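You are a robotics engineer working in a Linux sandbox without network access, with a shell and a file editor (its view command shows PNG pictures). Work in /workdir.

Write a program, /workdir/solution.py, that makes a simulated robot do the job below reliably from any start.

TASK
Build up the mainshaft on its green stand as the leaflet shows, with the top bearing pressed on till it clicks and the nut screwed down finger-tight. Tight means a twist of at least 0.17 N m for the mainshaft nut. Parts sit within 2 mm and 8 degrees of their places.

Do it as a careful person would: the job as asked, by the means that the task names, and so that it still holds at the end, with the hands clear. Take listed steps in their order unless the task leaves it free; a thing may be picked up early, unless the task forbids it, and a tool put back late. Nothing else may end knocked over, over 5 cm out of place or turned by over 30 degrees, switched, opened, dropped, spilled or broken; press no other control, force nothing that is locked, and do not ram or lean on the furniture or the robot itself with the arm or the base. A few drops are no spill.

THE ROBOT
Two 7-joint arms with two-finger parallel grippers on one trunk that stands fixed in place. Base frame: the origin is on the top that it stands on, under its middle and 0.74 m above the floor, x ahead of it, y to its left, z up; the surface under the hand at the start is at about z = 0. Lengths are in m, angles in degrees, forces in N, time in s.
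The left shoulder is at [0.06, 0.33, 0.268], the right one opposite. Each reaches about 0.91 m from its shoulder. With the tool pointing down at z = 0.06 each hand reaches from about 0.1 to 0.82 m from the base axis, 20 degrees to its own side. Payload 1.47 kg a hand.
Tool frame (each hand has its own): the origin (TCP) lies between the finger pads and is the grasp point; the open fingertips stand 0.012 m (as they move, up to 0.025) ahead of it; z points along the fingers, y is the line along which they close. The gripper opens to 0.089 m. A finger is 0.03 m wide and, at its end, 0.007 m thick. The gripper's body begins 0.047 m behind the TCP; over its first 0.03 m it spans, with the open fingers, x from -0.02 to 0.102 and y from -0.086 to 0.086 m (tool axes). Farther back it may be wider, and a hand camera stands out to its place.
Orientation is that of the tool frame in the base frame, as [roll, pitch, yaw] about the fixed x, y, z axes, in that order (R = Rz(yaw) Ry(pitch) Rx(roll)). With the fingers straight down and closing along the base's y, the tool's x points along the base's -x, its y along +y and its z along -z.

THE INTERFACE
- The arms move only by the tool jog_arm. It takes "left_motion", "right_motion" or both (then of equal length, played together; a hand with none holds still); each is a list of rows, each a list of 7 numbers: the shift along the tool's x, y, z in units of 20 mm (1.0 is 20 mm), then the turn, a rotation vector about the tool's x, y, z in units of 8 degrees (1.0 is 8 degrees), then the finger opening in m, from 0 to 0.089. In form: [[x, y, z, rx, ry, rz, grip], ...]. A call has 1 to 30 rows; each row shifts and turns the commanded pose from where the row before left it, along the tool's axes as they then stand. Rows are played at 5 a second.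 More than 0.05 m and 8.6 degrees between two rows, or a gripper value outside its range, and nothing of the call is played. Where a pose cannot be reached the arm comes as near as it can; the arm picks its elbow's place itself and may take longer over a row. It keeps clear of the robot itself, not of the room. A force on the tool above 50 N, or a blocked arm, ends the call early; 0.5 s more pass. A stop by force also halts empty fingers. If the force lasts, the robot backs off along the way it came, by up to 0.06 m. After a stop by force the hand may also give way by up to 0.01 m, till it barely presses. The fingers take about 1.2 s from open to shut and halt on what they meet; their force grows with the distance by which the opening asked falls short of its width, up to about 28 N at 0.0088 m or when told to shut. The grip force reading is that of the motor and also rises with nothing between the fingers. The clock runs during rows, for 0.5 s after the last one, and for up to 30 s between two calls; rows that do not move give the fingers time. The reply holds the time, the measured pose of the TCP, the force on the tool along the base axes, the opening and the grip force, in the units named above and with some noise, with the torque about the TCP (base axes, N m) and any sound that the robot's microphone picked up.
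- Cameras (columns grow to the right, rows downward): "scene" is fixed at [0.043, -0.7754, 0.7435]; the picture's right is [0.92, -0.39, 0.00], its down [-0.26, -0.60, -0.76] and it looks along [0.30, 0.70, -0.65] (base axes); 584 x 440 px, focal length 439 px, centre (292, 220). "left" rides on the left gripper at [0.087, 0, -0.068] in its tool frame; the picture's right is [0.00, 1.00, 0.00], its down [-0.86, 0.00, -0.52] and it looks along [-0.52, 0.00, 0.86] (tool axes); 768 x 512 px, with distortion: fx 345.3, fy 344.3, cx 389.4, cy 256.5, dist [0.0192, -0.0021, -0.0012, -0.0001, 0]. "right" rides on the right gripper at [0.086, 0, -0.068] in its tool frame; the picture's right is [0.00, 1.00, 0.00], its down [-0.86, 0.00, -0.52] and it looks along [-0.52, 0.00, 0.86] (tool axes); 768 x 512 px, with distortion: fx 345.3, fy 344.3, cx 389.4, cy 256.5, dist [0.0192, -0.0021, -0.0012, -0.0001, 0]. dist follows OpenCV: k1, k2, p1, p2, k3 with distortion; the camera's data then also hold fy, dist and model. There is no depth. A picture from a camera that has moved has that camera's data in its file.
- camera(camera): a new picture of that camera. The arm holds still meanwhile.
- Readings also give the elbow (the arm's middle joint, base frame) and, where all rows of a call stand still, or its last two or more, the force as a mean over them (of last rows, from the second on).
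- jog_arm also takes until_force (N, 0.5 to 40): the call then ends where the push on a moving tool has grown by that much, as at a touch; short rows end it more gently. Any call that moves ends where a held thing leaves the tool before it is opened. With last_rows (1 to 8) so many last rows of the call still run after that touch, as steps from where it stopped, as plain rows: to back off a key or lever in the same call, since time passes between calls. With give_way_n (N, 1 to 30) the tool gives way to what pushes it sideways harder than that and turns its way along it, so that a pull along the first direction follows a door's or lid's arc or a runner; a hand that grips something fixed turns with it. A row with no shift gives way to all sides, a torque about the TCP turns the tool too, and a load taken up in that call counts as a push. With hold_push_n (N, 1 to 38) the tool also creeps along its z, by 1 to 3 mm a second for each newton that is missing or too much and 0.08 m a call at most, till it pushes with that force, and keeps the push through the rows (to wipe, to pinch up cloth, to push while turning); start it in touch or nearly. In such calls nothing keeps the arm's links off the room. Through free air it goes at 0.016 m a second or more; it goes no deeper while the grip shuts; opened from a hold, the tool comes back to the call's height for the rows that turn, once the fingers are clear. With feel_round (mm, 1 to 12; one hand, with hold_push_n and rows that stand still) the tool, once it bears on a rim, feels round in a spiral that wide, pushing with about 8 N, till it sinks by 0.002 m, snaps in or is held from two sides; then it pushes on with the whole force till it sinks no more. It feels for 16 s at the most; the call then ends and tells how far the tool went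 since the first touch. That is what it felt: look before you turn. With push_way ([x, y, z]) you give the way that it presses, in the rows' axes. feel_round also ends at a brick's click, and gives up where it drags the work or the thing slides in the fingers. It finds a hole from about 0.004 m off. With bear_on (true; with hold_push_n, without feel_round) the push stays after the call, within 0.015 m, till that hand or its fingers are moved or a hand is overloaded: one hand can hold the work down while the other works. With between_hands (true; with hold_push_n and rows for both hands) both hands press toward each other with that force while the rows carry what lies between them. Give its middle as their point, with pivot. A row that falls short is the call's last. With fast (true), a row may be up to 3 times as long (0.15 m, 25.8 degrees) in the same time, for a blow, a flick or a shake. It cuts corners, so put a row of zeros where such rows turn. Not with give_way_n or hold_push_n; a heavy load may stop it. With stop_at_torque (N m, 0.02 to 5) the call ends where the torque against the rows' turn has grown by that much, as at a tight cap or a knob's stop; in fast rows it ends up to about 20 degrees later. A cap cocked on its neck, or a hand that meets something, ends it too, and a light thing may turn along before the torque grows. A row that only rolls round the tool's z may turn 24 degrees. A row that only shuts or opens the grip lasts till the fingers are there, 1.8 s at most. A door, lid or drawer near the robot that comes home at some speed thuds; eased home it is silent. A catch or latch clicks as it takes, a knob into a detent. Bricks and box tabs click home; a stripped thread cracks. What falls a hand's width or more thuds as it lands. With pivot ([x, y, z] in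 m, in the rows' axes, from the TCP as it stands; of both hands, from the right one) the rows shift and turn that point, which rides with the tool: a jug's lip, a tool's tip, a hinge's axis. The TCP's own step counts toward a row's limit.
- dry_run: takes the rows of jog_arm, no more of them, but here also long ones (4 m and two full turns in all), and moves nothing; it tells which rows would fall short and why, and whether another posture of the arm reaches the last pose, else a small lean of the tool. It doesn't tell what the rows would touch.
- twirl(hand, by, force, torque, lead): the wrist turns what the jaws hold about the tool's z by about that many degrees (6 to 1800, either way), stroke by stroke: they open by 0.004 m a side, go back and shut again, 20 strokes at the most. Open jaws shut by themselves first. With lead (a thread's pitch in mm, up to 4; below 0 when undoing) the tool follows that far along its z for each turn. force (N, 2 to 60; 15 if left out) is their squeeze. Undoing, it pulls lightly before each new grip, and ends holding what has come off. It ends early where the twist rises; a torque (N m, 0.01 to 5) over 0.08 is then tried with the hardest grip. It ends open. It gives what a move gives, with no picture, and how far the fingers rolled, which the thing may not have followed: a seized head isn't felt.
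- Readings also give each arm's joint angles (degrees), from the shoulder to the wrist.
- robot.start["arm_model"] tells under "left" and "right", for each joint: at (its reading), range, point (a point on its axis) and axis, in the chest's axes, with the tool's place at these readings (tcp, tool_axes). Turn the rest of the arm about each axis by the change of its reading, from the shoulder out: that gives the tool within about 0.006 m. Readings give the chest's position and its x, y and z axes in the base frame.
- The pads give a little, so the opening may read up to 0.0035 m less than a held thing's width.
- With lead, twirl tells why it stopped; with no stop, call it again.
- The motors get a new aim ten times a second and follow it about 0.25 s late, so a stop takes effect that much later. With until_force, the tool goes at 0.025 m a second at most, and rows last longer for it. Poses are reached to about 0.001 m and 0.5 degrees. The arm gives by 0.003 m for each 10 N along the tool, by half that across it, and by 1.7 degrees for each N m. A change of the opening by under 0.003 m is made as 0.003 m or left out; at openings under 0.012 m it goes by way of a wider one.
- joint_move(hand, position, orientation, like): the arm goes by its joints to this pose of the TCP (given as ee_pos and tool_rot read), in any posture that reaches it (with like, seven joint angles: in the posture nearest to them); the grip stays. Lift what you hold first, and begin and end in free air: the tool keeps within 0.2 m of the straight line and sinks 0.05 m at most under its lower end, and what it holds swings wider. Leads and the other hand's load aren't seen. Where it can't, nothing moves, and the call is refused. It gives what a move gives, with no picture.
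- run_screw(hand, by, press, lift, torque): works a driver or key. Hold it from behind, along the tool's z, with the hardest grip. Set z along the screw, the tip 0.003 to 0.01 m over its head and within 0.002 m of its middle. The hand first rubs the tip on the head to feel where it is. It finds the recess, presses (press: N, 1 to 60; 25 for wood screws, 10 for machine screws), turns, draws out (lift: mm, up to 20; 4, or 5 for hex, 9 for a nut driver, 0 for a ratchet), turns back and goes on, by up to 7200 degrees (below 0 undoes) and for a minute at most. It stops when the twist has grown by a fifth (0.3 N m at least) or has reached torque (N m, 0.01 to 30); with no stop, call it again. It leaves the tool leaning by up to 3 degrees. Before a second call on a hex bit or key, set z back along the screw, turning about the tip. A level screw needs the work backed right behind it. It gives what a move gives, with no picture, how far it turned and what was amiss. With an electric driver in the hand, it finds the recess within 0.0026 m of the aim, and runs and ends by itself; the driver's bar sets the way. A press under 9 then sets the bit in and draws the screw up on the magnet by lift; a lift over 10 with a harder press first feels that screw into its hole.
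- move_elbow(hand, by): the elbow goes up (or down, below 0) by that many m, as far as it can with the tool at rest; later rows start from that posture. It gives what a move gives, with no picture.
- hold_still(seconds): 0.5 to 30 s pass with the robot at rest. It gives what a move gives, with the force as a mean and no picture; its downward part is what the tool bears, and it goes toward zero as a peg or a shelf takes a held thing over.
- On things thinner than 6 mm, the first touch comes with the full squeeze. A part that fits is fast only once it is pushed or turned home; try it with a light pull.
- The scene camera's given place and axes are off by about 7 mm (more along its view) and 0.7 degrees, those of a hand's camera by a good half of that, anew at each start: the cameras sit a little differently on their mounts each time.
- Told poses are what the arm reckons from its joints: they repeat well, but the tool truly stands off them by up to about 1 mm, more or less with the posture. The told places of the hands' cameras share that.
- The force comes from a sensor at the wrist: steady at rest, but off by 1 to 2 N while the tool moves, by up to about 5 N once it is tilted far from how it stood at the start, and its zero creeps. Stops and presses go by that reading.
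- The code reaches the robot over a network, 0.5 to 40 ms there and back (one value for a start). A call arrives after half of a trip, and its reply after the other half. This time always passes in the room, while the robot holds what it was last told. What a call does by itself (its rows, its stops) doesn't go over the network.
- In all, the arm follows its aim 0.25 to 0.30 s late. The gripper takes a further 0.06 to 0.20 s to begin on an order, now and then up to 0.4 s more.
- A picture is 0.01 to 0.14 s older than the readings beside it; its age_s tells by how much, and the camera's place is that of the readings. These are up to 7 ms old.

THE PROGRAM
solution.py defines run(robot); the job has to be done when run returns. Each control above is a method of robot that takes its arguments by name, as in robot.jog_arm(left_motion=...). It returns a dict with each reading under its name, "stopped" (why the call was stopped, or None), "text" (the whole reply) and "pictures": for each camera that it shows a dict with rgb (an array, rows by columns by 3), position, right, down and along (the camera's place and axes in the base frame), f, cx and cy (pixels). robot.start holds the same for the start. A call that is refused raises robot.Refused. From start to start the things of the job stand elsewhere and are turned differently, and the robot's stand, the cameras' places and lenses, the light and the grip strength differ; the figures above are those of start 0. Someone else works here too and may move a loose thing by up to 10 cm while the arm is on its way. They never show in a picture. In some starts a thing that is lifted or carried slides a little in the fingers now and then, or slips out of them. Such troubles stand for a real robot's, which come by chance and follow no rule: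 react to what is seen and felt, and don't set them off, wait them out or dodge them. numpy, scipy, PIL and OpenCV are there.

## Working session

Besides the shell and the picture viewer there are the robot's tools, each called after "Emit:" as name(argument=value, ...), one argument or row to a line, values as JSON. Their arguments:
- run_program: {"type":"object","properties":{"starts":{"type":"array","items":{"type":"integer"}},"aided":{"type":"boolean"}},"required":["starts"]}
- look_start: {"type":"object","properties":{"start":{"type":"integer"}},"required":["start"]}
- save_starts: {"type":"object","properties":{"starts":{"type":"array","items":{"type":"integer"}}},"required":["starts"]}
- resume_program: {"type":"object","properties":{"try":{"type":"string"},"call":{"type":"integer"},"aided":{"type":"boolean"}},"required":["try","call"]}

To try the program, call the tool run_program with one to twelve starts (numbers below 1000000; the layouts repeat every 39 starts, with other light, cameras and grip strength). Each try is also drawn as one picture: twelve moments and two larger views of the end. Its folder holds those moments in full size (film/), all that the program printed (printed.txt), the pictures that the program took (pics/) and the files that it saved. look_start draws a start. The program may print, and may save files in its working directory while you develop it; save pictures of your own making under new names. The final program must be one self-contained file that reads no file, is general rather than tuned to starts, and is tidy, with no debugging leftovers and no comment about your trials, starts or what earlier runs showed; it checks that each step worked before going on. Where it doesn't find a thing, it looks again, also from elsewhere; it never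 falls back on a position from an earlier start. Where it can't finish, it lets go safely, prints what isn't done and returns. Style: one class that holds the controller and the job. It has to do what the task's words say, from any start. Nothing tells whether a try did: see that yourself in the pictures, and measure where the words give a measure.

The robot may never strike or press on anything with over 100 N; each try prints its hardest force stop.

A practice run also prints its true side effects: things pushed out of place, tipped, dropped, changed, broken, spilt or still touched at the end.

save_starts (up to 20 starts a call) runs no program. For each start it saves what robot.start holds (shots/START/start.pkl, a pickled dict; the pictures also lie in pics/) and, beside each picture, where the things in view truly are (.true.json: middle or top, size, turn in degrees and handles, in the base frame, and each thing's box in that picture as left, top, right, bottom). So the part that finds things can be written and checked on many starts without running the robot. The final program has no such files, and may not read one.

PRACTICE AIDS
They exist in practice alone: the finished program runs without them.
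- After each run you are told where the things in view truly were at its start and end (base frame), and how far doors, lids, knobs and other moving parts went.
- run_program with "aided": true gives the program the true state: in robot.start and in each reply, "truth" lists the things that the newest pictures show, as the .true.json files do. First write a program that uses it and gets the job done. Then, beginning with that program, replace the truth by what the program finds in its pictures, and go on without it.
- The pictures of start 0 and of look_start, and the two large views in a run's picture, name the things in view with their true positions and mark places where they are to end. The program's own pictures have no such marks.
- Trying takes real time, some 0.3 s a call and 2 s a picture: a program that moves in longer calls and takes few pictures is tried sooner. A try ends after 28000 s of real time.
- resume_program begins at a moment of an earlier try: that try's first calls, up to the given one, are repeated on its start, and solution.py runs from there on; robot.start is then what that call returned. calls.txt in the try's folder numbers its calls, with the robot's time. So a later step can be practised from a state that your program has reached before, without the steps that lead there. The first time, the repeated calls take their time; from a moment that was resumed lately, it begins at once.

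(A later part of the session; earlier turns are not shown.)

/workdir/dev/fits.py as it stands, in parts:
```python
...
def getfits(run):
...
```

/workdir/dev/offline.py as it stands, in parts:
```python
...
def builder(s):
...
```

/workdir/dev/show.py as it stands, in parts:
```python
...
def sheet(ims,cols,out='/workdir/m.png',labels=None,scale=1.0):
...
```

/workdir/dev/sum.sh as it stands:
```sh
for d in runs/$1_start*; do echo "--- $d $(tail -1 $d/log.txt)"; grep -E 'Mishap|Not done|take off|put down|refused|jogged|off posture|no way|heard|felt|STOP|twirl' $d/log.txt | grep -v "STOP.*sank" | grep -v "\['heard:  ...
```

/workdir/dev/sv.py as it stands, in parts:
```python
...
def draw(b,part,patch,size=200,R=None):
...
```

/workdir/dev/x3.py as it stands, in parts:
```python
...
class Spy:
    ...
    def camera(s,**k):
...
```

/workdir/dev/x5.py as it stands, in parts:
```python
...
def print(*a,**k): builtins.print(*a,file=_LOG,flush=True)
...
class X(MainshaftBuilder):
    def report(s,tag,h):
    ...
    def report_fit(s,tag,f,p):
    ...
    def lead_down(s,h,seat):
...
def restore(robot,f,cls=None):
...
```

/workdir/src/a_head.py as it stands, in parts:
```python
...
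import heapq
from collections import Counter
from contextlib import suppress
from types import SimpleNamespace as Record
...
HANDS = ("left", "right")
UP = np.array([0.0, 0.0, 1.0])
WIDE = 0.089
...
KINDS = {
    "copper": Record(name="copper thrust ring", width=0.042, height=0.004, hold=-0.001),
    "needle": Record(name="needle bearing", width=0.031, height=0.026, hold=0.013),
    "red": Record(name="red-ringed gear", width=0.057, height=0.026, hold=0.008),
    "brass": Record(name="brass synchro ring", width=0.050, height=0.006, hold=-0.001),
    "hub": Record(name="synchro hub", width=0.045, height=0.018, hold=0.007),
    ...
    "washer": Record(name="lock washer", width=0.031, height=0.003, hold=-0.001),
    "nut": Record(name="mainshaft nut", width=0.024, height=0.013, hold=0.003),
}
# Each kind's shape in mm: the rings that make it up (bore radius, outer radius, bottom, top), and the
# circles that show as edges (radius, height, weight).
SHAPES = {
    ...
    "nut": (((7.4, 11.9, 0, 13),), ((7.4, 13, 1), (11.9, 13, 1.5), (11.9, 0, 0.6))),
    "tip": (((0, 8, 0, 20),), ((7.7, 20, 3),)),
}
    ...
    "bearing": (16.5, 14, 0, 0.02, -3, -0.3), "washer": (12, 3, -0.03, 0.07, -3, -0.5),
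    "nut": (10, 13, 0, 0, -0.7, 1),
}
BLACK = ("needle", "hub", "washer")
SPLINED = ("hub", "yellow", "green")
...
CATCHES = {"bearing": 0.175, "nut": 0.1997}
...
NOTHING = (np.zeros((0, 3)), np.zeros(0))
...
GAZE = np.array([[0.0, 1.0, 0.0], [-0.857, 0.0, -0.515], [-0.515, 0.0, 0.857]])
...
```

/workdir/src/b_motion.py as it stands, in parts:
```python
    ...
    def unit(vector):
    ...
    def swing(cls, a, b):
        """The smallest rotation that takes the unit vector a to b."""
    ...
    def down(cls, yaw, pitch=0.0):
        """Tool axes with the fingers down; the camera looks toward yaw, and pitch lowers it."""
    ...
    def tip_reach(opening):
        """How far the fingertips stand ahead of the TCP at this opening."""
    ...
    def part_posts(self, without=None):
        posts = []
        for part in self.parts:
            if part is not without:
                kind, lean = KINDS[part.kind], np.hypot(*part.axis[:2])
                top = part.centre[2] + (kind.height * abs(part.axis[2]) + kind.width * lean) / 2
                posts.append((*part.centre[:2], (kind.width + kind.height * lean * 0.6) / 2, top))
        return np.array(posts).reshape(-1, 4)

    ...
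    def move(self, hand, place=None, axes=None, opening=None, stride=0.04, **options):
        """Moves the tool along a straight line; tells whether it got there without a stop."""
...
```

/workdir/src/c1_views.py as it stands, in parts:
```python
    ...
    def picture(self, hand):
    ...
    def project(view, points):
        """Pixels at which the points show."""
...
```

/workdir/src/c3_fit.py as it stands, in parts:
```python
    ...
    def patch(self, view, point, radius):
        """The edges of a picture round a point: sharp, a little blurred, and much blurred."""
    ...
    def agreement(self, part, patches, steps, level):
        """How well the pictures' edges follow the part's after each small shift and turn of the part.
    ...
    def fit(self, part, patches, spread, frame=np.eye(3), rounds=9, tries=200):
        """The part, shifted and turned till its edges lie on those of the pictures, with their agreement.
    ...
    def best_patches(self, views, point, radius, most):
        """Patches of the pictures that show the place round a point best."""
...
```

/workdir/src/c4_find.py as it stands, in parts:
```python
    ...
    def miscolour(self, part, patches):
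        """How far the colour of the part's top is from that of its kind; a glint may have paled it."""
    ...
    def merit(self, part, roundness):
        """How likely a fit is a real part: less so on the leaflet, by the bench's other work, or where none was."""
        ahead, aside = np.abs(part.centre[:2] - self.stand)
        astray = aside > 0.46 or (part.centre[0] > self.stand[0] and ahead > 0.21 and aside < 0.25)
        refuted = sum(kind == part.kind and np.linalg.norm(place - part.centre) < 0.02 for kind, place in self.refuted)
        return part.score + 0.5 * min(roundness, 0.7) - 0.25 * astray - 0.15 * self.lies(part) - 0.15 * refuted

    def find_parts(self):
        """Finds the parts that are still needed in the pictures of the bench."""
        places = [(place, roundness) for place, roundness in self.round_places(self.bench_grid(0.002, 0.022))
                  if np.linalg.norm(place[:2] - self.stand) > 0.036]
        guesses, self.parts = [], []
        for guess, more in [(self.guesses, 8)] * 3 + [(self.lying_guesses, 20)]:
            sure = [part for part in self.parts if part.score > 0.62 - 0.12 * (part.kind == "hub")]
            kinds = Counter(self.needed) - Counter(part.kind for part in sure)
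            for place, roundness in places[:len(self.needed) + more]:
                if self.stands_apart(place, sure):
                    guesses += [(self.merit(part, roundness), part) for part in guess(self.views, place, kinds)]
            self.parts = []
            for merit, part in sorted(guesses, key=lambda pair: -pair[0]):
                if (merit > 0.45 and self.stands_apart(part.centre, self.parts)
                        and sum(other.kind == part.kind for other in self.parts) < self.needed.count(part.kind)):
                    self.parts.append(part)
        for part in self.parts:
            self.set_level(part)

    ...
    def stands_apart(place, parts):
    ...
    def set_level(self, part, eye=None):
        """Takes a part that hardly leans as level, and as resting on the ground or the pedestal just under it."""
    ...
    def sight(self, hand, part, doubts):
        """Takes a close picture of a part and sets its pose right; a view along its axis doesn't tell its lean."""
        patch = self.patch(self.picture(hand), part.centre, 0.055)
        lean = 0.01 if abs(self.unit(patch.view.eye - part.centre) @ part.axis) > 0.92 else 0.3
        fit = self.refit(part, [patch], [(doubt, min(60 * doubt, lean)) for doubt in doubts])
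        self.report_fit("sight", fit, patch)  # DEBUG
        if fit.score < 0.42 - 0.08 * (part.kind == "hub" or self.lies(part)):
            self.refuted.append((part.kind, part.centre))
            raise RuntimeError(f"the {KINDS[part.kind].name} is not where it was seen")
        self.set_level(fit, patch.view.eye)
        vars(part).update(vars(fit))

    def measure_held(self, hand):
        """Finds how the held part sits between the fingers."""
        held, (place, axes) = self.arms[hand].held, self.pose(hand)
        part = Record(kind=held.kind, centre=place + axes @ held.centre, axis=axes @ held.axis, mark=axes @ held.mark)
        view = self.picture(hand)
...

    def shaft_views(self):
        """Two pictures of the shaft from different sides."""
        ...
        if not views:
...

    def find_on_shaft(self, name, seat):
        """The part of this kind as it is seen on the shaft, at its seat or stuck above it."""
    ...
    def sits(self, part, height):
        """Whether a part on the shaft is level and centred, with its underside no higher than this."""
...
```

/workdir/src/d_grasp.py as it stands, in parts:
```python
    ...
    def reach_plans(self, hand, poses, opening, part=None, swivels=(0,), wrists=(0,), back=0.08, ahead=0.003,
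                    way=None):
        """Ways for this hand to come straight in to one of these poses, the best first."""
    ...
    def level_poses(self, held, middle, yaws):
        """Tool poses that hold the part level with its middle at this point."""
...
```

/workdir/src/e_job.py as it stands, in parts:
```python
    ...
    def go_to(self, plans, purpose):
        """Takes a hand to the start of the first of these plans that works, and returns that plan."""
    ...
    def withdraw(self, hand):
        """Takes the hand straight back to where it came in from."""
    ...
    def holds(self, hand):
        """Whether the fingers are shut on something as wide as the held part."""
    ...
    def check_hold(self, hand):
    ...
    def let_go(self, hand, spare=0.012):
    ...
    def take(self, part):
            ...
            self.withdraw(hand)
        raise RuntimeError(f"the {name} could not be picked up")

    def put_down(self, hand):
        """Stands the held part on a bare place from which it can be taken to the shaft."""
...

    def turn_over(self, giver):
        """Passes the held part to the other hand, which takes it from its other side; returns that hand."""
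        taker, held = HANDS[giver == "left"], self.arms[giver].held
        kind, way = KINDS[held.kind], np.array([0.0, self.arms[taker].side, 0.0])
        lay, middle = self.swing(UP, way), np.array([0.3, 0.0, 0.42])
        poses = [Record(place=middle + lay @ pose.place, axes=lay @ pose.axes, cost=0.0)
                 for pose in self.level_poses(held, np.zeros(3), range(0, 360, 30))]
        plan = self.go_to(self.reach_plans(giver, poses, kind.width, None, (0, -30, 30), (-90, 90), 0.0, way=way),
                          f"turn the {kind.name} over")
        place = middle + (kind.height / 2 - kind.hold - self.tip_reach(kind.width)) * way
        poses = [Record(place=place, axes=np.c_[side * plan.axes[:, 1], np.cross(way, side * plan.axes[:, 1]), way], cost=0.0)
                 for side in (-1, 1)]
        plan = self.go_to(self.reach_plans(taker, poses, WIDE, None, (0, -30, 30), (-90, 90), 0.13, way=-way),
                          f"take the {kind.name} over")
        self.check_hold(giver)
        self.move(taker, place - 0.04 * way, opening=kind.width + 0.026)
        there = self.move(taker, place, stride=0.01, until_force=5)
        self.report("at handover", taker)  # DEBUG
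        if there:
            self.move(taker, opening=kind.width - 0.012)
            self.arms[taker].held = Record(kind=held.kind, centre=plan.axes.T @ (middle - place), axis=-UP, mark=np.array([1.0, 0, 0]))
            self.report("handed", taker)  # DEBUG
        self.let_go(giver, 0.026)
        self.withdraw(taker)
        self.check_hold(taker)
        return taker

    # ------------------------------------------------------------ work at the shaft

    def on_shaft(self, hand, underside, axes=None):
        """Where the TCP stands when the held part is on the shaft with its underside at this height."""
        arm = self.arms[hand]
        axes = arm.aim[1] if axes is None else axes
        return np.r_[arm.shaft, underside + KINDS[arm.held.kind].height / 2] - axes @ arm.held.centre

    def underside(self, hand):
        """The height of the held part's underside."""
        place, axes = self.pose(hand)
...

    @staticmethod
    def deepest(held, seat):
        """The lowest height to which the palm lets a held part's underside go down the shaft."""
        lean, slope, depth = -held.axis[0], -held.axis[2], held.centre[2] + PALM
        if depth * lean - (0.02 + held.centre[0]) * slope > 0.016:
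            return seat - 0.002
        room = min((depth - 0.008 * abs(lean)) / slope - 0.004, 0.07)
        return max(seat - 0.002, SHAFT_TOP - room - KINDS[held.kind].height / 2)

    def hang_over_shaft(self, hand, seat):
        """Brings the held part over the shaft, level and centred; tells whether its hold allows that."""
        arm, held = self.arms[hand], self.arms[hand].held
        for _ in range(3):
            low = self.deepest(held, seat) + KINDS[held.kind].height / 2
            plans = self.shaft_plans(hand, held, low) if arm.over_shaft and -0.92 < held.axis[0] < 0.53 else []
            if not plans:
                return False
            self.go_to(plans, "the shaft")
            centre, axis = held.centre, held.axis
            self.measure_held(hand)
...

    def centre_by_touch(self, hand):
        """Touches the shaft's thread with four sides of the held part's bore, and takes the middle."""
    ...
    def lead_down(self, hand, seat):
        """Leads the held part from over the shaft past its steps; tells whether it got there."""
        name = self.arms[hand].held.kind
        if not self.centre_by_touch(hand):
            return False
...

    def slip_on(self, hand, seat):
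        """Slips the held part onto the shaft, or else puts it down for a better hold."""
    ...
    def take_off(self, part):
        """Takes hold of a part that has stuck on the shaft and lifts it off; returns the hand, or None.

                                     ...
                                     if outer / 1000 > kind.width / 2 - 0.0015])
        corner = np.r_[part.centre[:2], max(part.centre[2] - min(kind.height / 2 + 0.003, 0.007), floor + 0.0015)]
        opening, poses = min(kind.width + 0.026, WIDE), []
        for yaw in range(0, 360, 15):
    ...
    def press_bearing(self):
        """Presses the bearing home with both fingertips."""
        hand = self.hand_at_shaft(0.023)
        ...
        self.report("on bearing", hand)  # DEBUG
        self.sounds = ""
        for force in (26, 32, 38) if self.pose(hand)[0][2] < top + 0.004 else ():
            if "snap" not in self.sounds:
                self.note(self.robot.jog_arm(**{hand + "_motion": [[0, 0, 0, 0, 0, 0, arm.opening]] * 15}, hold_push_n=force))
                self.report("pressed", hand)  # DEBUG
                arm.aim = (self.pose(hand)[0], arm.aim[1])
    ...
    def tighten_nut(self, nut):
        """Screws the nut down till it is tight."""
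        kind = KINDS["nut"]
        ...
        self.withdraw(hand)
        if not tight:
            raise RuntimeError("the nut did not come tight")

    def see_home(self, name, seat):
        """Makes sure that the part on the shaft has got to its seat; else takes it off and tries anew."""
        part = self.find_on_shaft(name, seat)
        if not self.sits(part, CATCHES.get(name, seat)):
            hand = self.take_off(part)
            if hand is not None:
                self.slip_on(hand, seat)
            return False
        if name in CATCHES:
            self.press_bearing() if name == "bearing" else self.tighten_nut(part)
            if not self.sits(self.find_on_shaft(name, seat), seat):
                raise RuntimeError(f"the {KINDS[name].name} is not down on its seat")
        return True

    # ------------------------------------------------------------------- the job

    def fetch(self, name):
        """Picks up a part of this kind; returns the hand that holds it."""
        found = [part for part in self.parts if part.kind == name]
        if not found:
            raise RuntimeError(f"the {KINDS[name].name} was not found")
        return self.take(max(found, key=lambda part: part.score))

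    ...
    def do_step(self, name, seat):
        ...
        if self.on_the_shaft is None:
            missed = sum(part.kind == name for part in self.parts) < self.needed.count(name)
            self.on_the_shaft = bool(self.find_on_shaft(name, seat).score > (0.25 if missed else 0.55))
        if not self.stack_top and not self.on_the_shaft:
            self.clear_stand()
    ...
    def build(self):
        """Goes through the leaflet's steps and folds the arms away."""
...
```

```bash
cd /workdir; grep -v -e ' sight ' -e gauge runs/036_start125/log.txt | sed 's/stopped in row . (.* hand): //; s/; the commanded pose is now the measured one//' | cut -c1-150 | head -40; tail -12 runs/035_start125/log.txt | cut -c1-420; cat > t.py <<'E'
import sys; sys.path.insert(0,'/workdir/dev')
from fits import *
b=builder(0)
F,L=getfits('035_start125')
rows=[]
for ids in ((1,4,7,13,16,19),(2,5,8,14,17,20)):
    row=[]
    for i in ids:
        tag,f,v,t=F[i]; c=b.project(v,f.centre).astype(int); R=int(345*0.75*KINDS[f.kind].width/((f.centre-v.eye)@v.axes[2]))
        im=v.rgb[max(c[1]-R,0):c[1]+R,max(c[0]-R,0):c[0]+R].astype(float); im=(255*(im/255)**0.7).astype(np.uint8)
        row.append(cv2.resize(im,(260,260),interpolation=cv2.INTER_CUBIC))
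    rows.append(np.hstack(row))
cv2.imwrite('m.png',np.vstack(rows)[...,::-1])
E
python t.py
```

```text
plan right 210 0 0.018 0.14 [  1.  -6.  -0. 144.   0.  42. -29.]
  closed r 442.1 -324.0 35.6  F [0.5, -0.2, -0.1] -0.02 w 0.0464 28.0 
refused right [  3.4 -15.1   0.4 146.8 -20.3  17.5 -26.5] [ 12.  -8.   0. 146. -81. -82. -19.] it found no way there; nothing moved
jogged [ 34.8  -8.9 -21.6 146.2 -82.1 -78.6 -19. ] None
  at handover l 299.5 19.1 420.2  F [0.0, 0.2, -0.1] 0.02 w 0.0733 0.1 
  handed l 299.3 19.2 420.3  F [-1.2, 0.2, 0.5] -0.02 w 0.0464 27.5 
   TRUE held mainshaft bearing [0.3, 0.131, 0.42] tilt 90
  #2 held bearing [279.4 -98.7 260.8] tilt 2 score 0.66
     held [-0.   0.  19.1] -> [-0.4  0.  19.4] pitch 0.0 -> 1.9
    GAUGE bearing left shift -0.17 play 2.29/2.20
    GAUGE bearing left shift -0.40 play 2.57/2.20
     PEEK bearing l off [0.  0.  0.8] tool xy [0. 0.] tilt 178 yaw 138.0
  lower 171.0 -> 172.7 l 280.0 -100.2 199.1 TOUCH F [0.1, -0.1, 0.7] 0.02 w 0.0464 28.0 
  #3 on shaft 0.3 0.6/0.66 bearing [279.7 -98.9 180.3] tilt 2 score 0.66
  #4 on shaft 0.3 0.6/0.66 bearing [279.7 -98.9 180.3] tilt 2 score 0.66
  on bearing l 279.7 -99.8 212.6 TOUCH F [-0.1, 0.6, 1.6] 0.02 w 0.0229 0.1 
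  pressed l 279.8 -101.5 211.8  F [-4.3, 6.5, 26.8] 0.05 w 0.0235 3.0 
  pressed l 279.8 -102.2 212.3  F [-7.1, 8.5, 31.9] 0.08 w 0.0208 2.8 
  pressed l 279.6 -102.5 212.3  F [-8.6, 11.1, 38.8] 0.09 w 0.0212 3.7 
  STOP 849.9 the held thing left the tool
the bearing did not click home
   TRUE end mainshaft bearing [0.28, -0.1, 0.18] tilt 180
== shift
plan left 135 0 0.018 0.01 [ 42. -20.   0. 156.   0.  44.  -3.]
  #18 sight shift [295.7 115.9  21.3] tilt 1 score 0.83
  #19 sight shift [295.9 116.1  21.6] tilt 0 score 0.85
  closed l 295.6 116.7 43.1  F [-0.8, -0.2, 2.0] -0.01 w 0.0601 27.8 
  at handover r 300.4 -21.7 419.8  F [-2.7, 3.8, 0.5] -0.43 w 0.0863 0.1 
  handed r 299.9 -21.8 420.0  F [-4.8, 3.3, 1.5] -0.32 w 0.0601 28.1 
  #20 held shift [ 299.5 -131.2  420. ] tilt 90 score 0.75
     held [-0.   0.  21.8] -> [ 0.5 -0.  21.9] pitch 0.0 -> -0.4
  put down pitch -0 r 36.9 123.6 33.6 TOUCH F [0.3, 0.4, -0.6] -0.01 w 0.0601 28.1 
survey 16 views 582.7 {'left': (True, array([-2.7,  1. ,  2.4, -1.4, -5.4, -1.8])), 'right': (True, array([ 0.3,  4.1,  7.7,  1. ,  5.2, -4.2]))} 2 boards
  washer 325 191 19 t0 1.01; yellow 83 -139 8 t0 1.00; brass 299 -380 12 t0 0.99; green 395 -260 16 t0 0.96; bearing 442 -323 16 t0 0.89; spacer 389 197 15 t0 0.86; brass 340 -314 20 t0 0.84; needle 391 -140 13 t0 0.79; nut 138 -29 6 t0 0.78; needle 101 97 13 t0 0.74; shift 36 124 12 t0 0.70; hub 11 -140 9 t0 0.58; blue 85 -72 12 t8 0.46
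```

View /workdir/m.png

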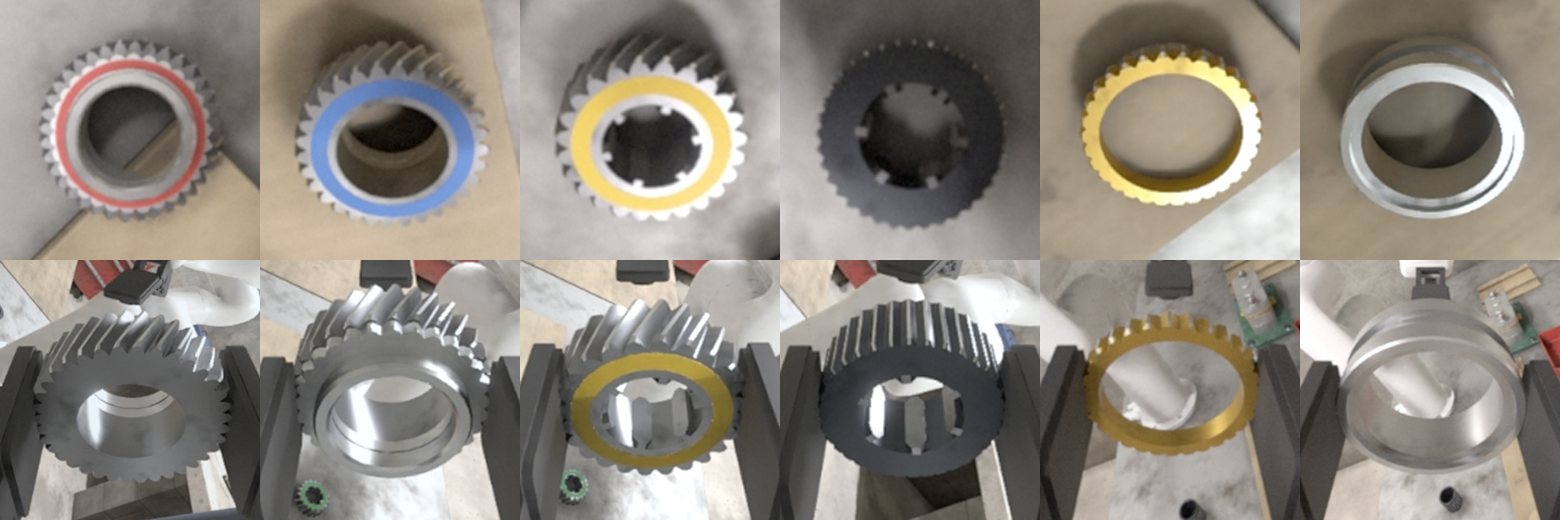

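```bash
cd /workdir; cat dev/sv.py | head -40; cat dev/show.py | head -30; cat > t.py <<'E'
import sys; sys.path.insert(0,'/workdir/dev')
from fits import *
b=builder(0)
F,L=getfits('035_start125')
S=L['surveys'][0]; V=[Record(**v) for v in S['views']]
rows=[]
for c in ((.372,.075,.022),(.085,-.0735,.0125)):
    c=np.array(c); P=b.best_patches(V,c,0.042,5); row=[]
    for p in (P*5)[:5]:
        v=p.view; u=b.project(v,c).astype(int); R=int(p.scale*0.042)
        im=v.rgb[max(u[1]-R,0):u[1]+R,max(u[0]-R,0):u[0]+R].astype(float); im=(255*(im/255)**0.7).astype(np.uint8)
        row.append(cv2.resize(im,(240,240),interpolation=cv2.INTER_CUBIC))
    rows.append(np.hstack(row))
cv2.imwrite('m.png',np.vstack(rows)[...,::-1])
E
python t.py
```

```text
import glob
from offline import *
def load(s,run=None):
    f=sorted(glob.glob(f'/workdir/runs/{run or "*"}_start{s}/survey.pkl'))[-1]
    d=pickle.load(open(f,'rb'))
    b=builder(s); b.stand=d['stand']; b.views=d['views']
    T={}
    for v in b.views:
        for t in v.truth or []: T[(t['name'],tuple(np.round(t['centre'],3)))]=t
    for t in things(s): T[(t['name'],tuple(np.round(t['centre'],3)))]=t
    b.truth=list(T.values())
    return b
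import os
def calibrated(s,run=None):
    f=sorted(glob.glob(f'/workdir/runs/{run or "*"}_start{s}/survey.pkl'))[-1].replace('survey.pkl','mounts.pkl')
    b=load(s,run)
    if not os.path.exists(f):
        for h in HANDS:
            V=sorted([v for v in b.views if v.hand==h],key=lambda v:v.tag!='circle'); n=sum(v.tag=='circle' for v in V)
            if V: b.calibrate(h,V,n if '017_' not in f else 0)
        pickle.dump({h:b.arms[h].mount for h in HANDS},open(f,'wb'))
    for h,m in pickle.load(open(f,'rb')).items(): b.arms[h].mount=m
    for h in HANDS:
        V=[v for v in b.views if v.hand==h]
        if V: b.arms[h].grey=b.bench_grey(V)
    for v in b.views: v.eye,v.axes=b.mounted(v,b.arms[v.hand].mount)
    return b
def draw(b,part,patch,size=200,R=None):
    v=patch.view; axes=np.c_[part.mark,np.cross(part.axis,part.mark),part.axis]
    c=b.project(v,part.centre); R=R or 345*0.75*max(KINDS[part.kind].width,0.03)/((part.centre-v.eye)@v.axes[2])+6
    k=size/(2*R); M=np.array([[k,0,size/2-k*c[0]],[0,k,size/2-k*c[1]]])
    im=cv2.warpAffine(v.rgb,M,(size,size),flags=cv2.INTER_CUBIC)
    P,_,w=b.outline(part.kind,(v.eye-part.centre)@axes)
    for p in b.project(v,part.centre+P@axes.T): cv2.circle(im,tuple(np.round((p-c)*k+size/2).astype(int).tolist()),0,(255,0,255),2)
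    return im
def closeups(b,f):
    out=[]
    for e in pickle.load(open(f,'rb')):
        shot=e['pic']
        v=Record(hand=e['hand'],rgb=np.asarray(shot['rgb']),told=(np.array(shot["position"]), np.array([shot["right"], shot["down"], shot["along"]])),focal=np.array([shot["f"], shot["fy"]]), centre=np.array([shot["cx"], shot["cy"]]),dist=np.array(shot["dist"]),blockers=(np.zeros((0,3)),np.zeros(0)),e=e)
import numpy as np, cv2
def sheet(ims,cols,out='/workdir/m.png',labels=None,scale=1.0):
    ims=[cv2.resize(i,None,fx=scale,fy=scale,interpolation=cv2.INTER_AREA if scale<1 else cv2.INTER_CUBIC) if scale!=1 else i.copy() for i in ims]
    H=max(i.shape[0] for i in ims);W=max(i.shape[1] for i in ims)
    m=np.zeros((H*((len(ims)+cols-1)//cols),W*cols,3),np.uint8)
    for k,i in enumerate(ims):
        if i.ndim==2: i=np.dstack([i]*3)
        i=np.ascontiguousarray(np.clip(i,0,255).astype(np.uint8))
        if labels:
            for n,t in enumerate(str(labels[k]).split('\n')):
                cv2.putText(i,t,(2,11+11*n),0,0.38,(0,0,0),3); cv2.putText(i,t,(2,11+11*n),0,0.38,(255,255,0),1)
        m[k//cols*H:k//cols*H+i.shape[0],k%cols*W:k%cols*W+i.shape[1]]=i
    cv2.imwrite(out,m[...,::-1])
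```

View /workdir/m.png

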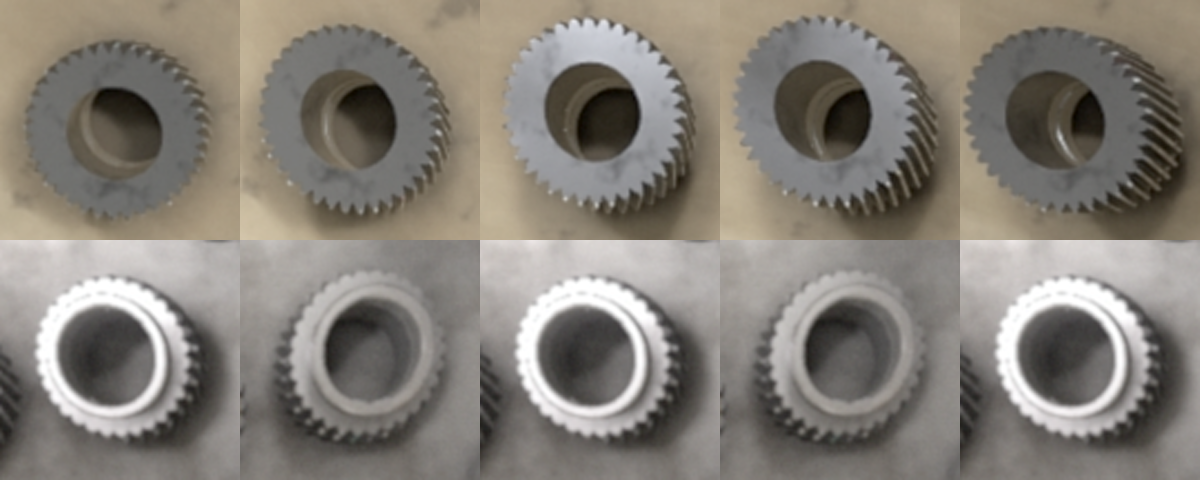

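```bash
cd /workdir; python - <<'E'
p='src/a_head.py'; s=open(p).read()
s=s.replace('''    "nut": Record(name="mainshaft nut", width=0.024, height=0.013, hold=0.003),
''','''    "nut": Record(name="mainshaft nut", width=0.024, height=0.013, hold=0.003),
    "red upturned": Record(name="upturned red-ringed gear", width=0.057, height=0.026, hold=0.014),
    "blue upturned": Record(name="upturned blue-ringed gear", width=0.052, height=0.025, hold=0.007),
''')
s=s.replace('''    "tip": (((0, 8''','''    "red upturned": (((15.9, 28.5, 8, 26),), ((15.9, 26, 1.5), (15.9, 8, 0.5), (26.5, 26, 0.3))),
    "blue upturned": (((15.8, 26, 0, 17), (15.8, 19.5, 17, 25)), ((15.9, 25, 1), (19.2, 25, 1), (20, 19, 0.5), (26, 0, 0.2))),
    "tip": (((0, 8''')
s=s.replace('''    "nut": (10, 13, 0, 0, -0.7, 1),
''','''    "nut": (10, 13, 0, 0, -0.7, 1),
    "red upturned": (22, 26, -0.02, 0.03, -1, 1), "blue upturned": (19, 25, 0, 0, -1, 1),
''')
open(p,'w').write(s)
E
cat > t.py <<'E'
import sys; sys.path.insert(0,'/workdir/dev')
from fits import *
b=builder(0); G=b.fit.__func__.__globals__
F,L=getfits('035_start125')
S=L['surveys'][0]; V=[Record(**v) for v in S['views']]
for h in HANDS: b.arms[h].grey=S['arms'][h]['grey']
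ims=[]
for kind,c,i,hc in (('red upturned',(.372,.075,.022),2,(.3,.132,.42)),('blue upturned',(.085,-.0735,.0125),5,(.3,.13,.4195))):
    c=np.array(c); P=b.best_patches(V,c,0.042,5)
    part=b.fit(Record(kind=kind,centre=c,axis=UP,mark=np.array([1.,0,0])),P,(0.002,0.002,0.0003,0.003,0.003,0.01))
    hp=[b.patch(F[i][2],np.array(hc),0.045)]
    held=b.fit(Record(kind=kind,centre=np.array(hc),axis=np.array([0,1.,0]),mark=np.array([1.,0,0])),hp,(0.001,0.0007,0.001,0.01,0.01,0.01))
    print(kind,part.centre*1000,round(part.score,2),round(b.miscolour(part,P),2),held.centre*1000,round(held.score,2),round(b.miscolour(held,hp),2))
    ims+=[draw(b,part,P[0],260),draw(b,part,P[1],260),draw(b,held,hp[0],260)]
    keep=G['SHAPES'][kind]
    for h in (26,25,19,17,8,6,0):
        if h>keep[0][-1][3]: continue
        out=[]
        for pt,pp in ((part,P),(held,hp)):
            sc=[]
            R=np.arange(14,29,0.3)
            for r in R:
                G['SHAPES'][kind]=(keep[0],((r,h,3),)); sc.append(b.agreement(pt,pp,np.zeros((1,6)),0)[0][0])
            sc=np.array(sc); out.append(' '.join('%.1f:%.2f'%(R[k],sc[k]) for k in range(1,len(R)-1) if sc[k]>=sc[k-1] and sc[k]>=sc[k+1] and sc[k]>0.35))
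        print('  h',h,' | '.join(out))
    G['SHAPES'][kind]=keep
sheet(ims,6)
E
python t.py
```

```text
red upturned [372.13190667  76.51009054  21.6827098 ] 0.75 0.0 [300.03876053 132.96136124 420.48708214] 0.57 0.0
  h 26 15.8:0.96 | 15.8:0.74
  h 25 16.1:0.92 | 
  h 19  | 
  h 17  | 
  h 8 16.4:0.55 | 14.3:0.53
  h 6 14.3:0.58 17.0:0.40 | 15.5:0.49 16.4:0.54
  h 0 16.1:0.76 | 16.7:0.63 21.8:0.46
blue upturned [ 84.12322991 -74.03685407  12.51351985] 0.81 0.0 [299.37278367 129.8293025  419.17186036] 0.52 0.0
  h 25 16.1:1.08 19.4:0.70 23.0:0.42 | 15.8:0.55 16.7:0.46 19.4:0.58 20.0:0.55
  h 19 14.6:0.70 20.3:0.60 25.1:0.60 | 15.8:0.70 19.7:0.39
  h 17 15.2:0.67 20.0:0.62 25.4:0.52 | 14.9:0.42
  h 8 28.4:0.38 | 
  h 6 28.4:0.41 | 
  h 0 16.1:0.35 27.2:0.43 27.8:0.44 | 15.8:0.55
```

View /workdir/m.png

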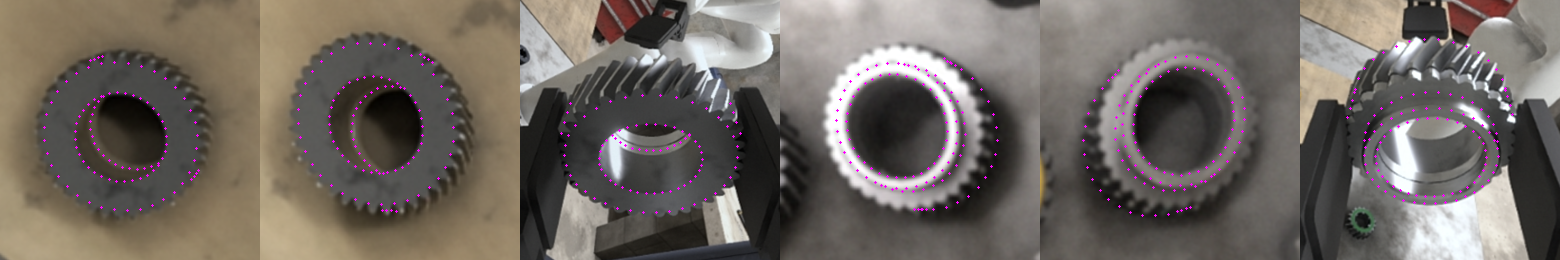

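```bash
cd /workdir; python - <<'E'
def sub(p,old,new):
    s=open(p).read(); assert s.count(old)==1,(p,old,s.count(old)); open(p,'w').write(s.replace(old,new))
A,F,J,B='src/a_head.py','src/c4_find.py','src/e_job.py','src/b_motion.py'
sub(A,'((15.9, 26, 1.5), (15.9, 8, 0.5), (26.5, 26, 0.3))','((15.8, 26, 1.5), (16.2, 0, 0.8), (26.5, 26, 0.3))')
sub(A,'((15.9, 25, 1), (19.2, 25, 1), (20, 19, 0.5), (26, 0, 0.2))','((16, 25, 1), (19.4, 25, 1), (20.2, 19, 0.6), (25.1, 19, 0.4))')
sub(A,'''BLACK = (''','''# The gears whose two sides differ, as they look upside down.
UPTURNED = {"red upturned": "red", "blue upturned": "blue"}
BLACK = (''')
sub(F,'''        return part.score + 0.5 * min(roundness, 0.7) - 0.25 * astray - 0.15 * self.lies(part) - 0.15 * refuted
''','''        fallen = self.lies(part) or part.kind in UPTURNED
        return part.score + 0.5 * min(roundness, 0.7) - 0.25 * astray - 0.15 * fallen - 0.15 * refuted
''')
s=open(F).read()
old=s[s.index('        for guess, more in [(self.guesses, 8)] * 3'):s.index('        for part in self.parts:\n            self.set_level(part)')]
new='''        for turn, (guess, more) in enumerate([(self.guesses, 8)] * 3 + [(self.lying_guesses, 20)]):
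            sure = [part for part in self.parts if part.score > 0.62 - 0.12 * (part.kind == "hub")]
            kinds = [name for name in dict.fromkeys(self.needed) if self.lacks(name, sure)]
            kinds += [name for name in UPTURNED if turn == 2 and UPTURNED[name] in kinds]
            for place, roundness in places[:len(self.needed) + more]:
                if self.stands_apart(place, sure):
                    guesses += [(self.merit(part, roundness), part) for part in guess(self.views, place, kinds)]
            self.parts = []
            for merit, part in sorted(guesses, key=lambda pair: -pair[0]):
                if (merit > 0.45 and self.stands_apart(part.centre, self.parts)
                        and self.lacks(self.upright(part.kind), self.parts)):
                    self.parts.append(part)
'''
sub(F,old,new)
sub(F,'''    @staticmethod
    def lies(part):''','''    @staticmethod
    def upright(name):
        return UPTURNED.get(name, name)

    def lacks(self, name, parts):
        """Whether more parts of this kind are needed than these."""
        return sum(self.upright(part.kind) == name for part in parts) < self.needed.count(name)

    @staticmethod
    def lies(part):''')
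s=open(F).read()
old=s[s.index('    def measure_held(self, hand):'):s.index('    def shaft_views(self):')]
new='''    def fit_held(self, part, patches, axes):
        """The held part as the picture shows it; it is taken to have slid only where that fits clearly better."""
        near, *far = [self.fit(part, patches, (shift, 0.0004, shift, 0.008, lean, 0.02), axes)
                      for shift, lean in ((0.001, 0.03), (0.003, 0.1), (0.006, 0.2), (0.006, 0.2), (0.008, 0.4))]
        far = max(far, key=lambda fit: fit.score)
        ray = self.unit(near.centre - patches[0].view.eye)
        near.centre = near.centre + 0.5 * ray * (ray @ (part.centre - near.centre))
        far.far = " FAR"  # DEBUG
        return far if far.score > near.score + 0.06 else near

    def measure_held(self, hand):
        """Finds how the held part sits between the fingers, and which side of it is up."""
        held, (place, axes) = self.arms[hand].held, self.pose(hand)
        view, centre = self.picture(hand), place + axes @ held.centre
        view.blockers = NOTHING
        patches = [self.patch(view, centre, 0.045)]
        fits = [self.fit_held(Record(kind=name, centre=centre, axis=axes @ held.axis, mark=axes @ held.mark), patches, axes)
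                for name in KINDS if self.upright(name) == self.upright(held.kind)]
        fit = max(fits, key=lambda fit: fit.score - self.miscolour(fit, patches) + 0.1 * (fit.kind == held.kind))
        self.report_fit("held" + getattr(fit, "far", ""), fit, patches[0])  # DEBUG
        if len(fits) > 1: print("     sides", [(f.kind, round(f.score, 2), round(self.miscolour(f, patches), 2)) for f in fits])  # DEBUG
        if fit.score < 0.3:
            raise RuntimeError(f"the {KINDS[held.kind].name} does not sit well in the fingers")
        held.kind, held.centre, held.mark = fit.kind, axes.T @ (fit.centre - place) * (1, 0, 1), axes.T @ fit.mark
        held.axis = self.unit(axes.T @ fit.axis * (1, abs(axes[:, 1] @ fit.axis) > 0.06, 1))

'''
sub(F,old,new)
sub(A,'from collections import Counter\n','')
sub(J,'''        raise RuntimeError(f"the {name} could not be picked up")''','''        self.refuted.append((part.kind, part.centre))
        raise RuntimeError(f"the {name} could not be picked up")''')
s=open(J).read()
old=s[s.index('    def turn_over(self, giver):'):s.index('    # ------------------------------------------------------------ work at the shaft')]
new='''    def turn_over(self, giver):
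        """Passes the held part to the other hand, which takes it from its other side; returns that hand.

        The taker's fingers go between the giver's; on the narrow nut they stop short of them instead.
        """
        taker, held = HANDS[giver == "left"], self.arms[giver].held
        name, way = self.upright(held.kind), np.array([0.0, self.arms[taker].side, 0.0])
        kind, lay, middle = KINDS[name], self.swing(UP, way), np.array([0.3, 0.0, 0.42])
        search = dict(swivels=(0, -30, 30), wrists=(-90, 90))
        poses = [Record(place=middle + lay @ pose.place, axes=lay @ pose.axes, cost=0.0)
                 for pose in self.level_poses(held, np.zeros(3), range(0, 360, 30))]
        offer = self.go_to(self.reach_plans(giver, poses, kind.width, back=0.0, way=way, **search),
                           f"turn the {kind.name} over")
        across, depth, spare = np.cross(way, offer.axes[:, 1]), kind.height / 2 - kind.hold, 0.026
        if name == "nut":
            across, depth, spare = offer.axes[:, 1], held.centre[2] - self.tip_reach(kind.width) - 0.0015, 0.012
        place = middle + (depth - self.tip_reach(kind.width)) * way
        poses = [Record(place=place, axes=np.c_[np.cross(y, way), y, way], cost=0.0) for y in (across, -across)]
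        plan = self.go_to(self.reach_plans(taker, poses, WIDE, back=0.13, way=-way, **search), f"take the {kind.name} over")
        self.check_hold(giver)
        self.move(taker, place - 0.04 * way, opening=kind.width + spare)
        self.move(taker, place, stride=0.01, until_force=5)
        self.report("at handover", taker)  # DEBUG
        self.move(taker, opening=kind.width - 0.012)
        self.report("handed", taker)  # DEBUG
        self.arms[taker].held = Record(kind=name, centre=plan.axes.T @ (middle - self.pose(taker)[0]) * (1, 0, 1),
                                       axis=-UP, mark=np.array([0.0, 1.0, 0.0]))
        if not self.holds(taker):
            self.let_go(taker, spare)
            self.withdraw(taker)
            raise RuntimeError(f"the {kind.name} could not be turned over")
        self.let_go(giver, spare)
        self.withdraw(taker)
        self.check_hold(taker)
        return taker

'''
sub(J,old,new)
sub(J,'''        name = self.arms[hand].held.kind
        if not self.centre_by_touch(hand):''','''        name, self.sounds = self.arms[hand].held.kind, ""
        if not self.centre_by_touch(hand):''')
sub(J,'''        for _ in range(3):
            if not self.hang_over_shaft(hand, seat):
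                break
            if self.lead_down(hand, seat):
''','''        for _ in range(3):
            if self.arms[hand].held.kind in UPTURNED:
                hand = self.turn_over(hand)
            if not self.hang_over_shaft(hand, seat):
                break
            if self.arms[hand].held.kind not in UPTURNED and self.lead_down(hand, seat):
''')
sub(J,'''        """Presses the bearing home with both fingertips."""''','''        """Presses the bearing with both fingertips; tells whether it has clicked home."""''')
sub(J,'''        self.sounds = ""
        for force in (26, 32, 38) if''','''        for force in (26, 33) if''')
sub(J,'''        if "snap" not in self.sounds:
            raise RuntimeError("the bearing did not click home")
''','''        return "snap" in self.sounds
''')
sub(J,'''        """Screws the nut down till it is tight."""''','''        """Screws the nut down; tells whether it has come tight."""''')
sub(J,'''        if not tight:
            raise RuntimeError("the nut did not come tight")
''','''        return tight
''')
s=open(J).read()
old=s[s.index('    def see_home(self, name, seat):'):s.index('    # ------------------------------------------------------------------- the job')]
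new='''    def see_home(self, name, seat):
        """Makes sure that the part on the shaft has got to its seat; else takes it off and tries anew.

        A bearing or a nut that will not take hold has landed upside down after a fall.
        """
        part = self.find_on_shaft(name, seat)
        seated = self.sits(part, CATCHES.get(name, seat))
        if seated and name in CATCHES:
            fast = self.press_bearing() if name == "bearing" else self.tighten_nut(part)
            part = self.find_on_shaft(name, seat)
            if fast and not self.sits(part, seat):
                raise RuntimeError(f"the {KINDS[name].name} is not down on its seat")
            if fast:
                return True
        elif seated:
            return True
        hand = self.take_off(part)
        if hand is not None:
            self.slip_on(self.turn_over(hand) if seated else hand, seat)
        return False

'''
sub(J,old,new)
sub(J,'''        found = [part for part in self.parts if part.kind == name]''','''        found = [part for part in self.parts if self.upright(part.kind) == name]''')
sub(J,'''            missed = sum(part.kind == name for part in self.parts) < self.needed.count(name)
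            self.on_the_shaft = bool(self.find_on_shaft(name, seat).score > (0.25 if missed else 0.55))
''','''            self.on_the_shaft = bool(self.find_on_shaft(name, seat).score > (0.25 if self.lacks(name, self.parts) else 0.55))
''')
sub(J,'''        corner = np.r_[part.centre[:2], max(part.centre[2] - min(kind.height / 2 + 0.003, 0.007), floor + 0.0015)]
''','''        depth = 0.0 if part.kind == "nut" else min(kind.height / 2 + 0.003, 0.007)
        corner = np.r_[part.centre[:2], max(part.centre[2] - depth, floor + 0.0015)]
''')
E
ls runs/032_start125 | grep -E 'step_nut'; for t in $(ls runs/032_start125 | grep -E 'step_nut' | sed 's/ck_0*//; s/_.*//'); do grep " $t s" runs/032_start125/calls.txt; done
cat > dev/x5_tail.py <<'E'

def run(robot):
    import glob
    def truth(x,h,tag):
        r=robot.camera(camera=h)
        for t in r.get('truth',[]):
            if t['tilt']>30 or t['centre'][2]>0.19: print('   TRUE',tag,t['name'],t['centre'],'tilt',t['tilt'])
    t=robot.start['time']; name='needle' if t<300 else 'bearing' if t<800 else 'nut'
    x=restore(robot,sorted(glob.glob('/workdir/runs/032_start125/ck_*step_%s.pkl'%name))[0])
    for h,a in x.arms.items(): a.aim=x.pose(h)
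    try:
        if name=='needle':
            for k in ('red','blue'):
                h=x.turn_over(x.fetch(k)); x.put_down(h)
            x.surveyed=False
        else:
            KINDS['nut'].hold=0.0065
            h=x.fetch(name); KINDS['nut'].hold=0.003
            h=x.turn_over(h); x.put_down(h); truth(x,h,'down')
        x.build(); truth(x,'scene','end')
    finally: pickle.dump(dict(fits=x.fits,surveys=x.surveys[:3]),open('log.pkl','wb'))
E
cat dev/x4.py dev/x5_tail.py > dev/x5.py; python dev/mk.py x5
cat > t.py <<'E'
import sys; sys.path.insert(0,'/workdir/dev')
from fits import *
import os
from multiprocessing import Pool
def one(d):
    b=builder(0); F,L=getfits(os.path.basename(d)); out=[]
    for h in HANDS: b.arms[h].grey=L['surveys'][0]['arms'][h]['grey']
    for tag,f,v,t in F:
        if tag.startswith('held') and f.kind in ('red','blue') and abs(f.axis[2])>0.7:
            P=[b.patch(v,f.centre,0.045)]; axes=v.told[1].T@GAZE; r=[]
            for k in (f.kind,f.kind+' upturned'):
                g=b.fit_held(Record(kind=k,centre=f.centre,axis=f.axis,mark=f.mark),P,axes); r+=[g.score,b.miscolour(g,P)]
            out.append((f.kind,d[-3:],*r))
    return out
R=sum(Pool(6).map(one,sorted(glob.glob('runs/029_*')+glob.glob('runs/032_*')+glob.glob('runs/033_*'))),[])
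for k in ('red','blue'):
    A=[r for r in R if r[0]==k]; A.sort(key=lambda r:r[2]-r[3]-r[4]+r[5])
    print(k,len(A)); [print('  ',r[1],np.round(r[2:],2)) for r in A[:5]]
E
python t.py
```

```text
ck_00860.6_step_nut.pkl
690 860.6 s joint_move
691 860.6 s camera
1772 lines
red 37
   144 [0.67 0.14 0.84 0.  ]
   131 [0.72 0.16 0.82 0.  ]
   100 [0.7  0.21 0.74 0.  ]
   t80 [0.7  0.16 0.75 0.  ]
   106 [0.68 0.15 0.7  0.  ]
blue 43
   106 [0.46 0.41 0.6  0.  ]
   146 [0.54 0.45 0.51 0.  ]
   154 [0.56 0.45 0.42 0.  ]
   146 [0.5  0.42 0.38 0.  ]
   146 [0.63 0.46 0.43 0.  ]
```

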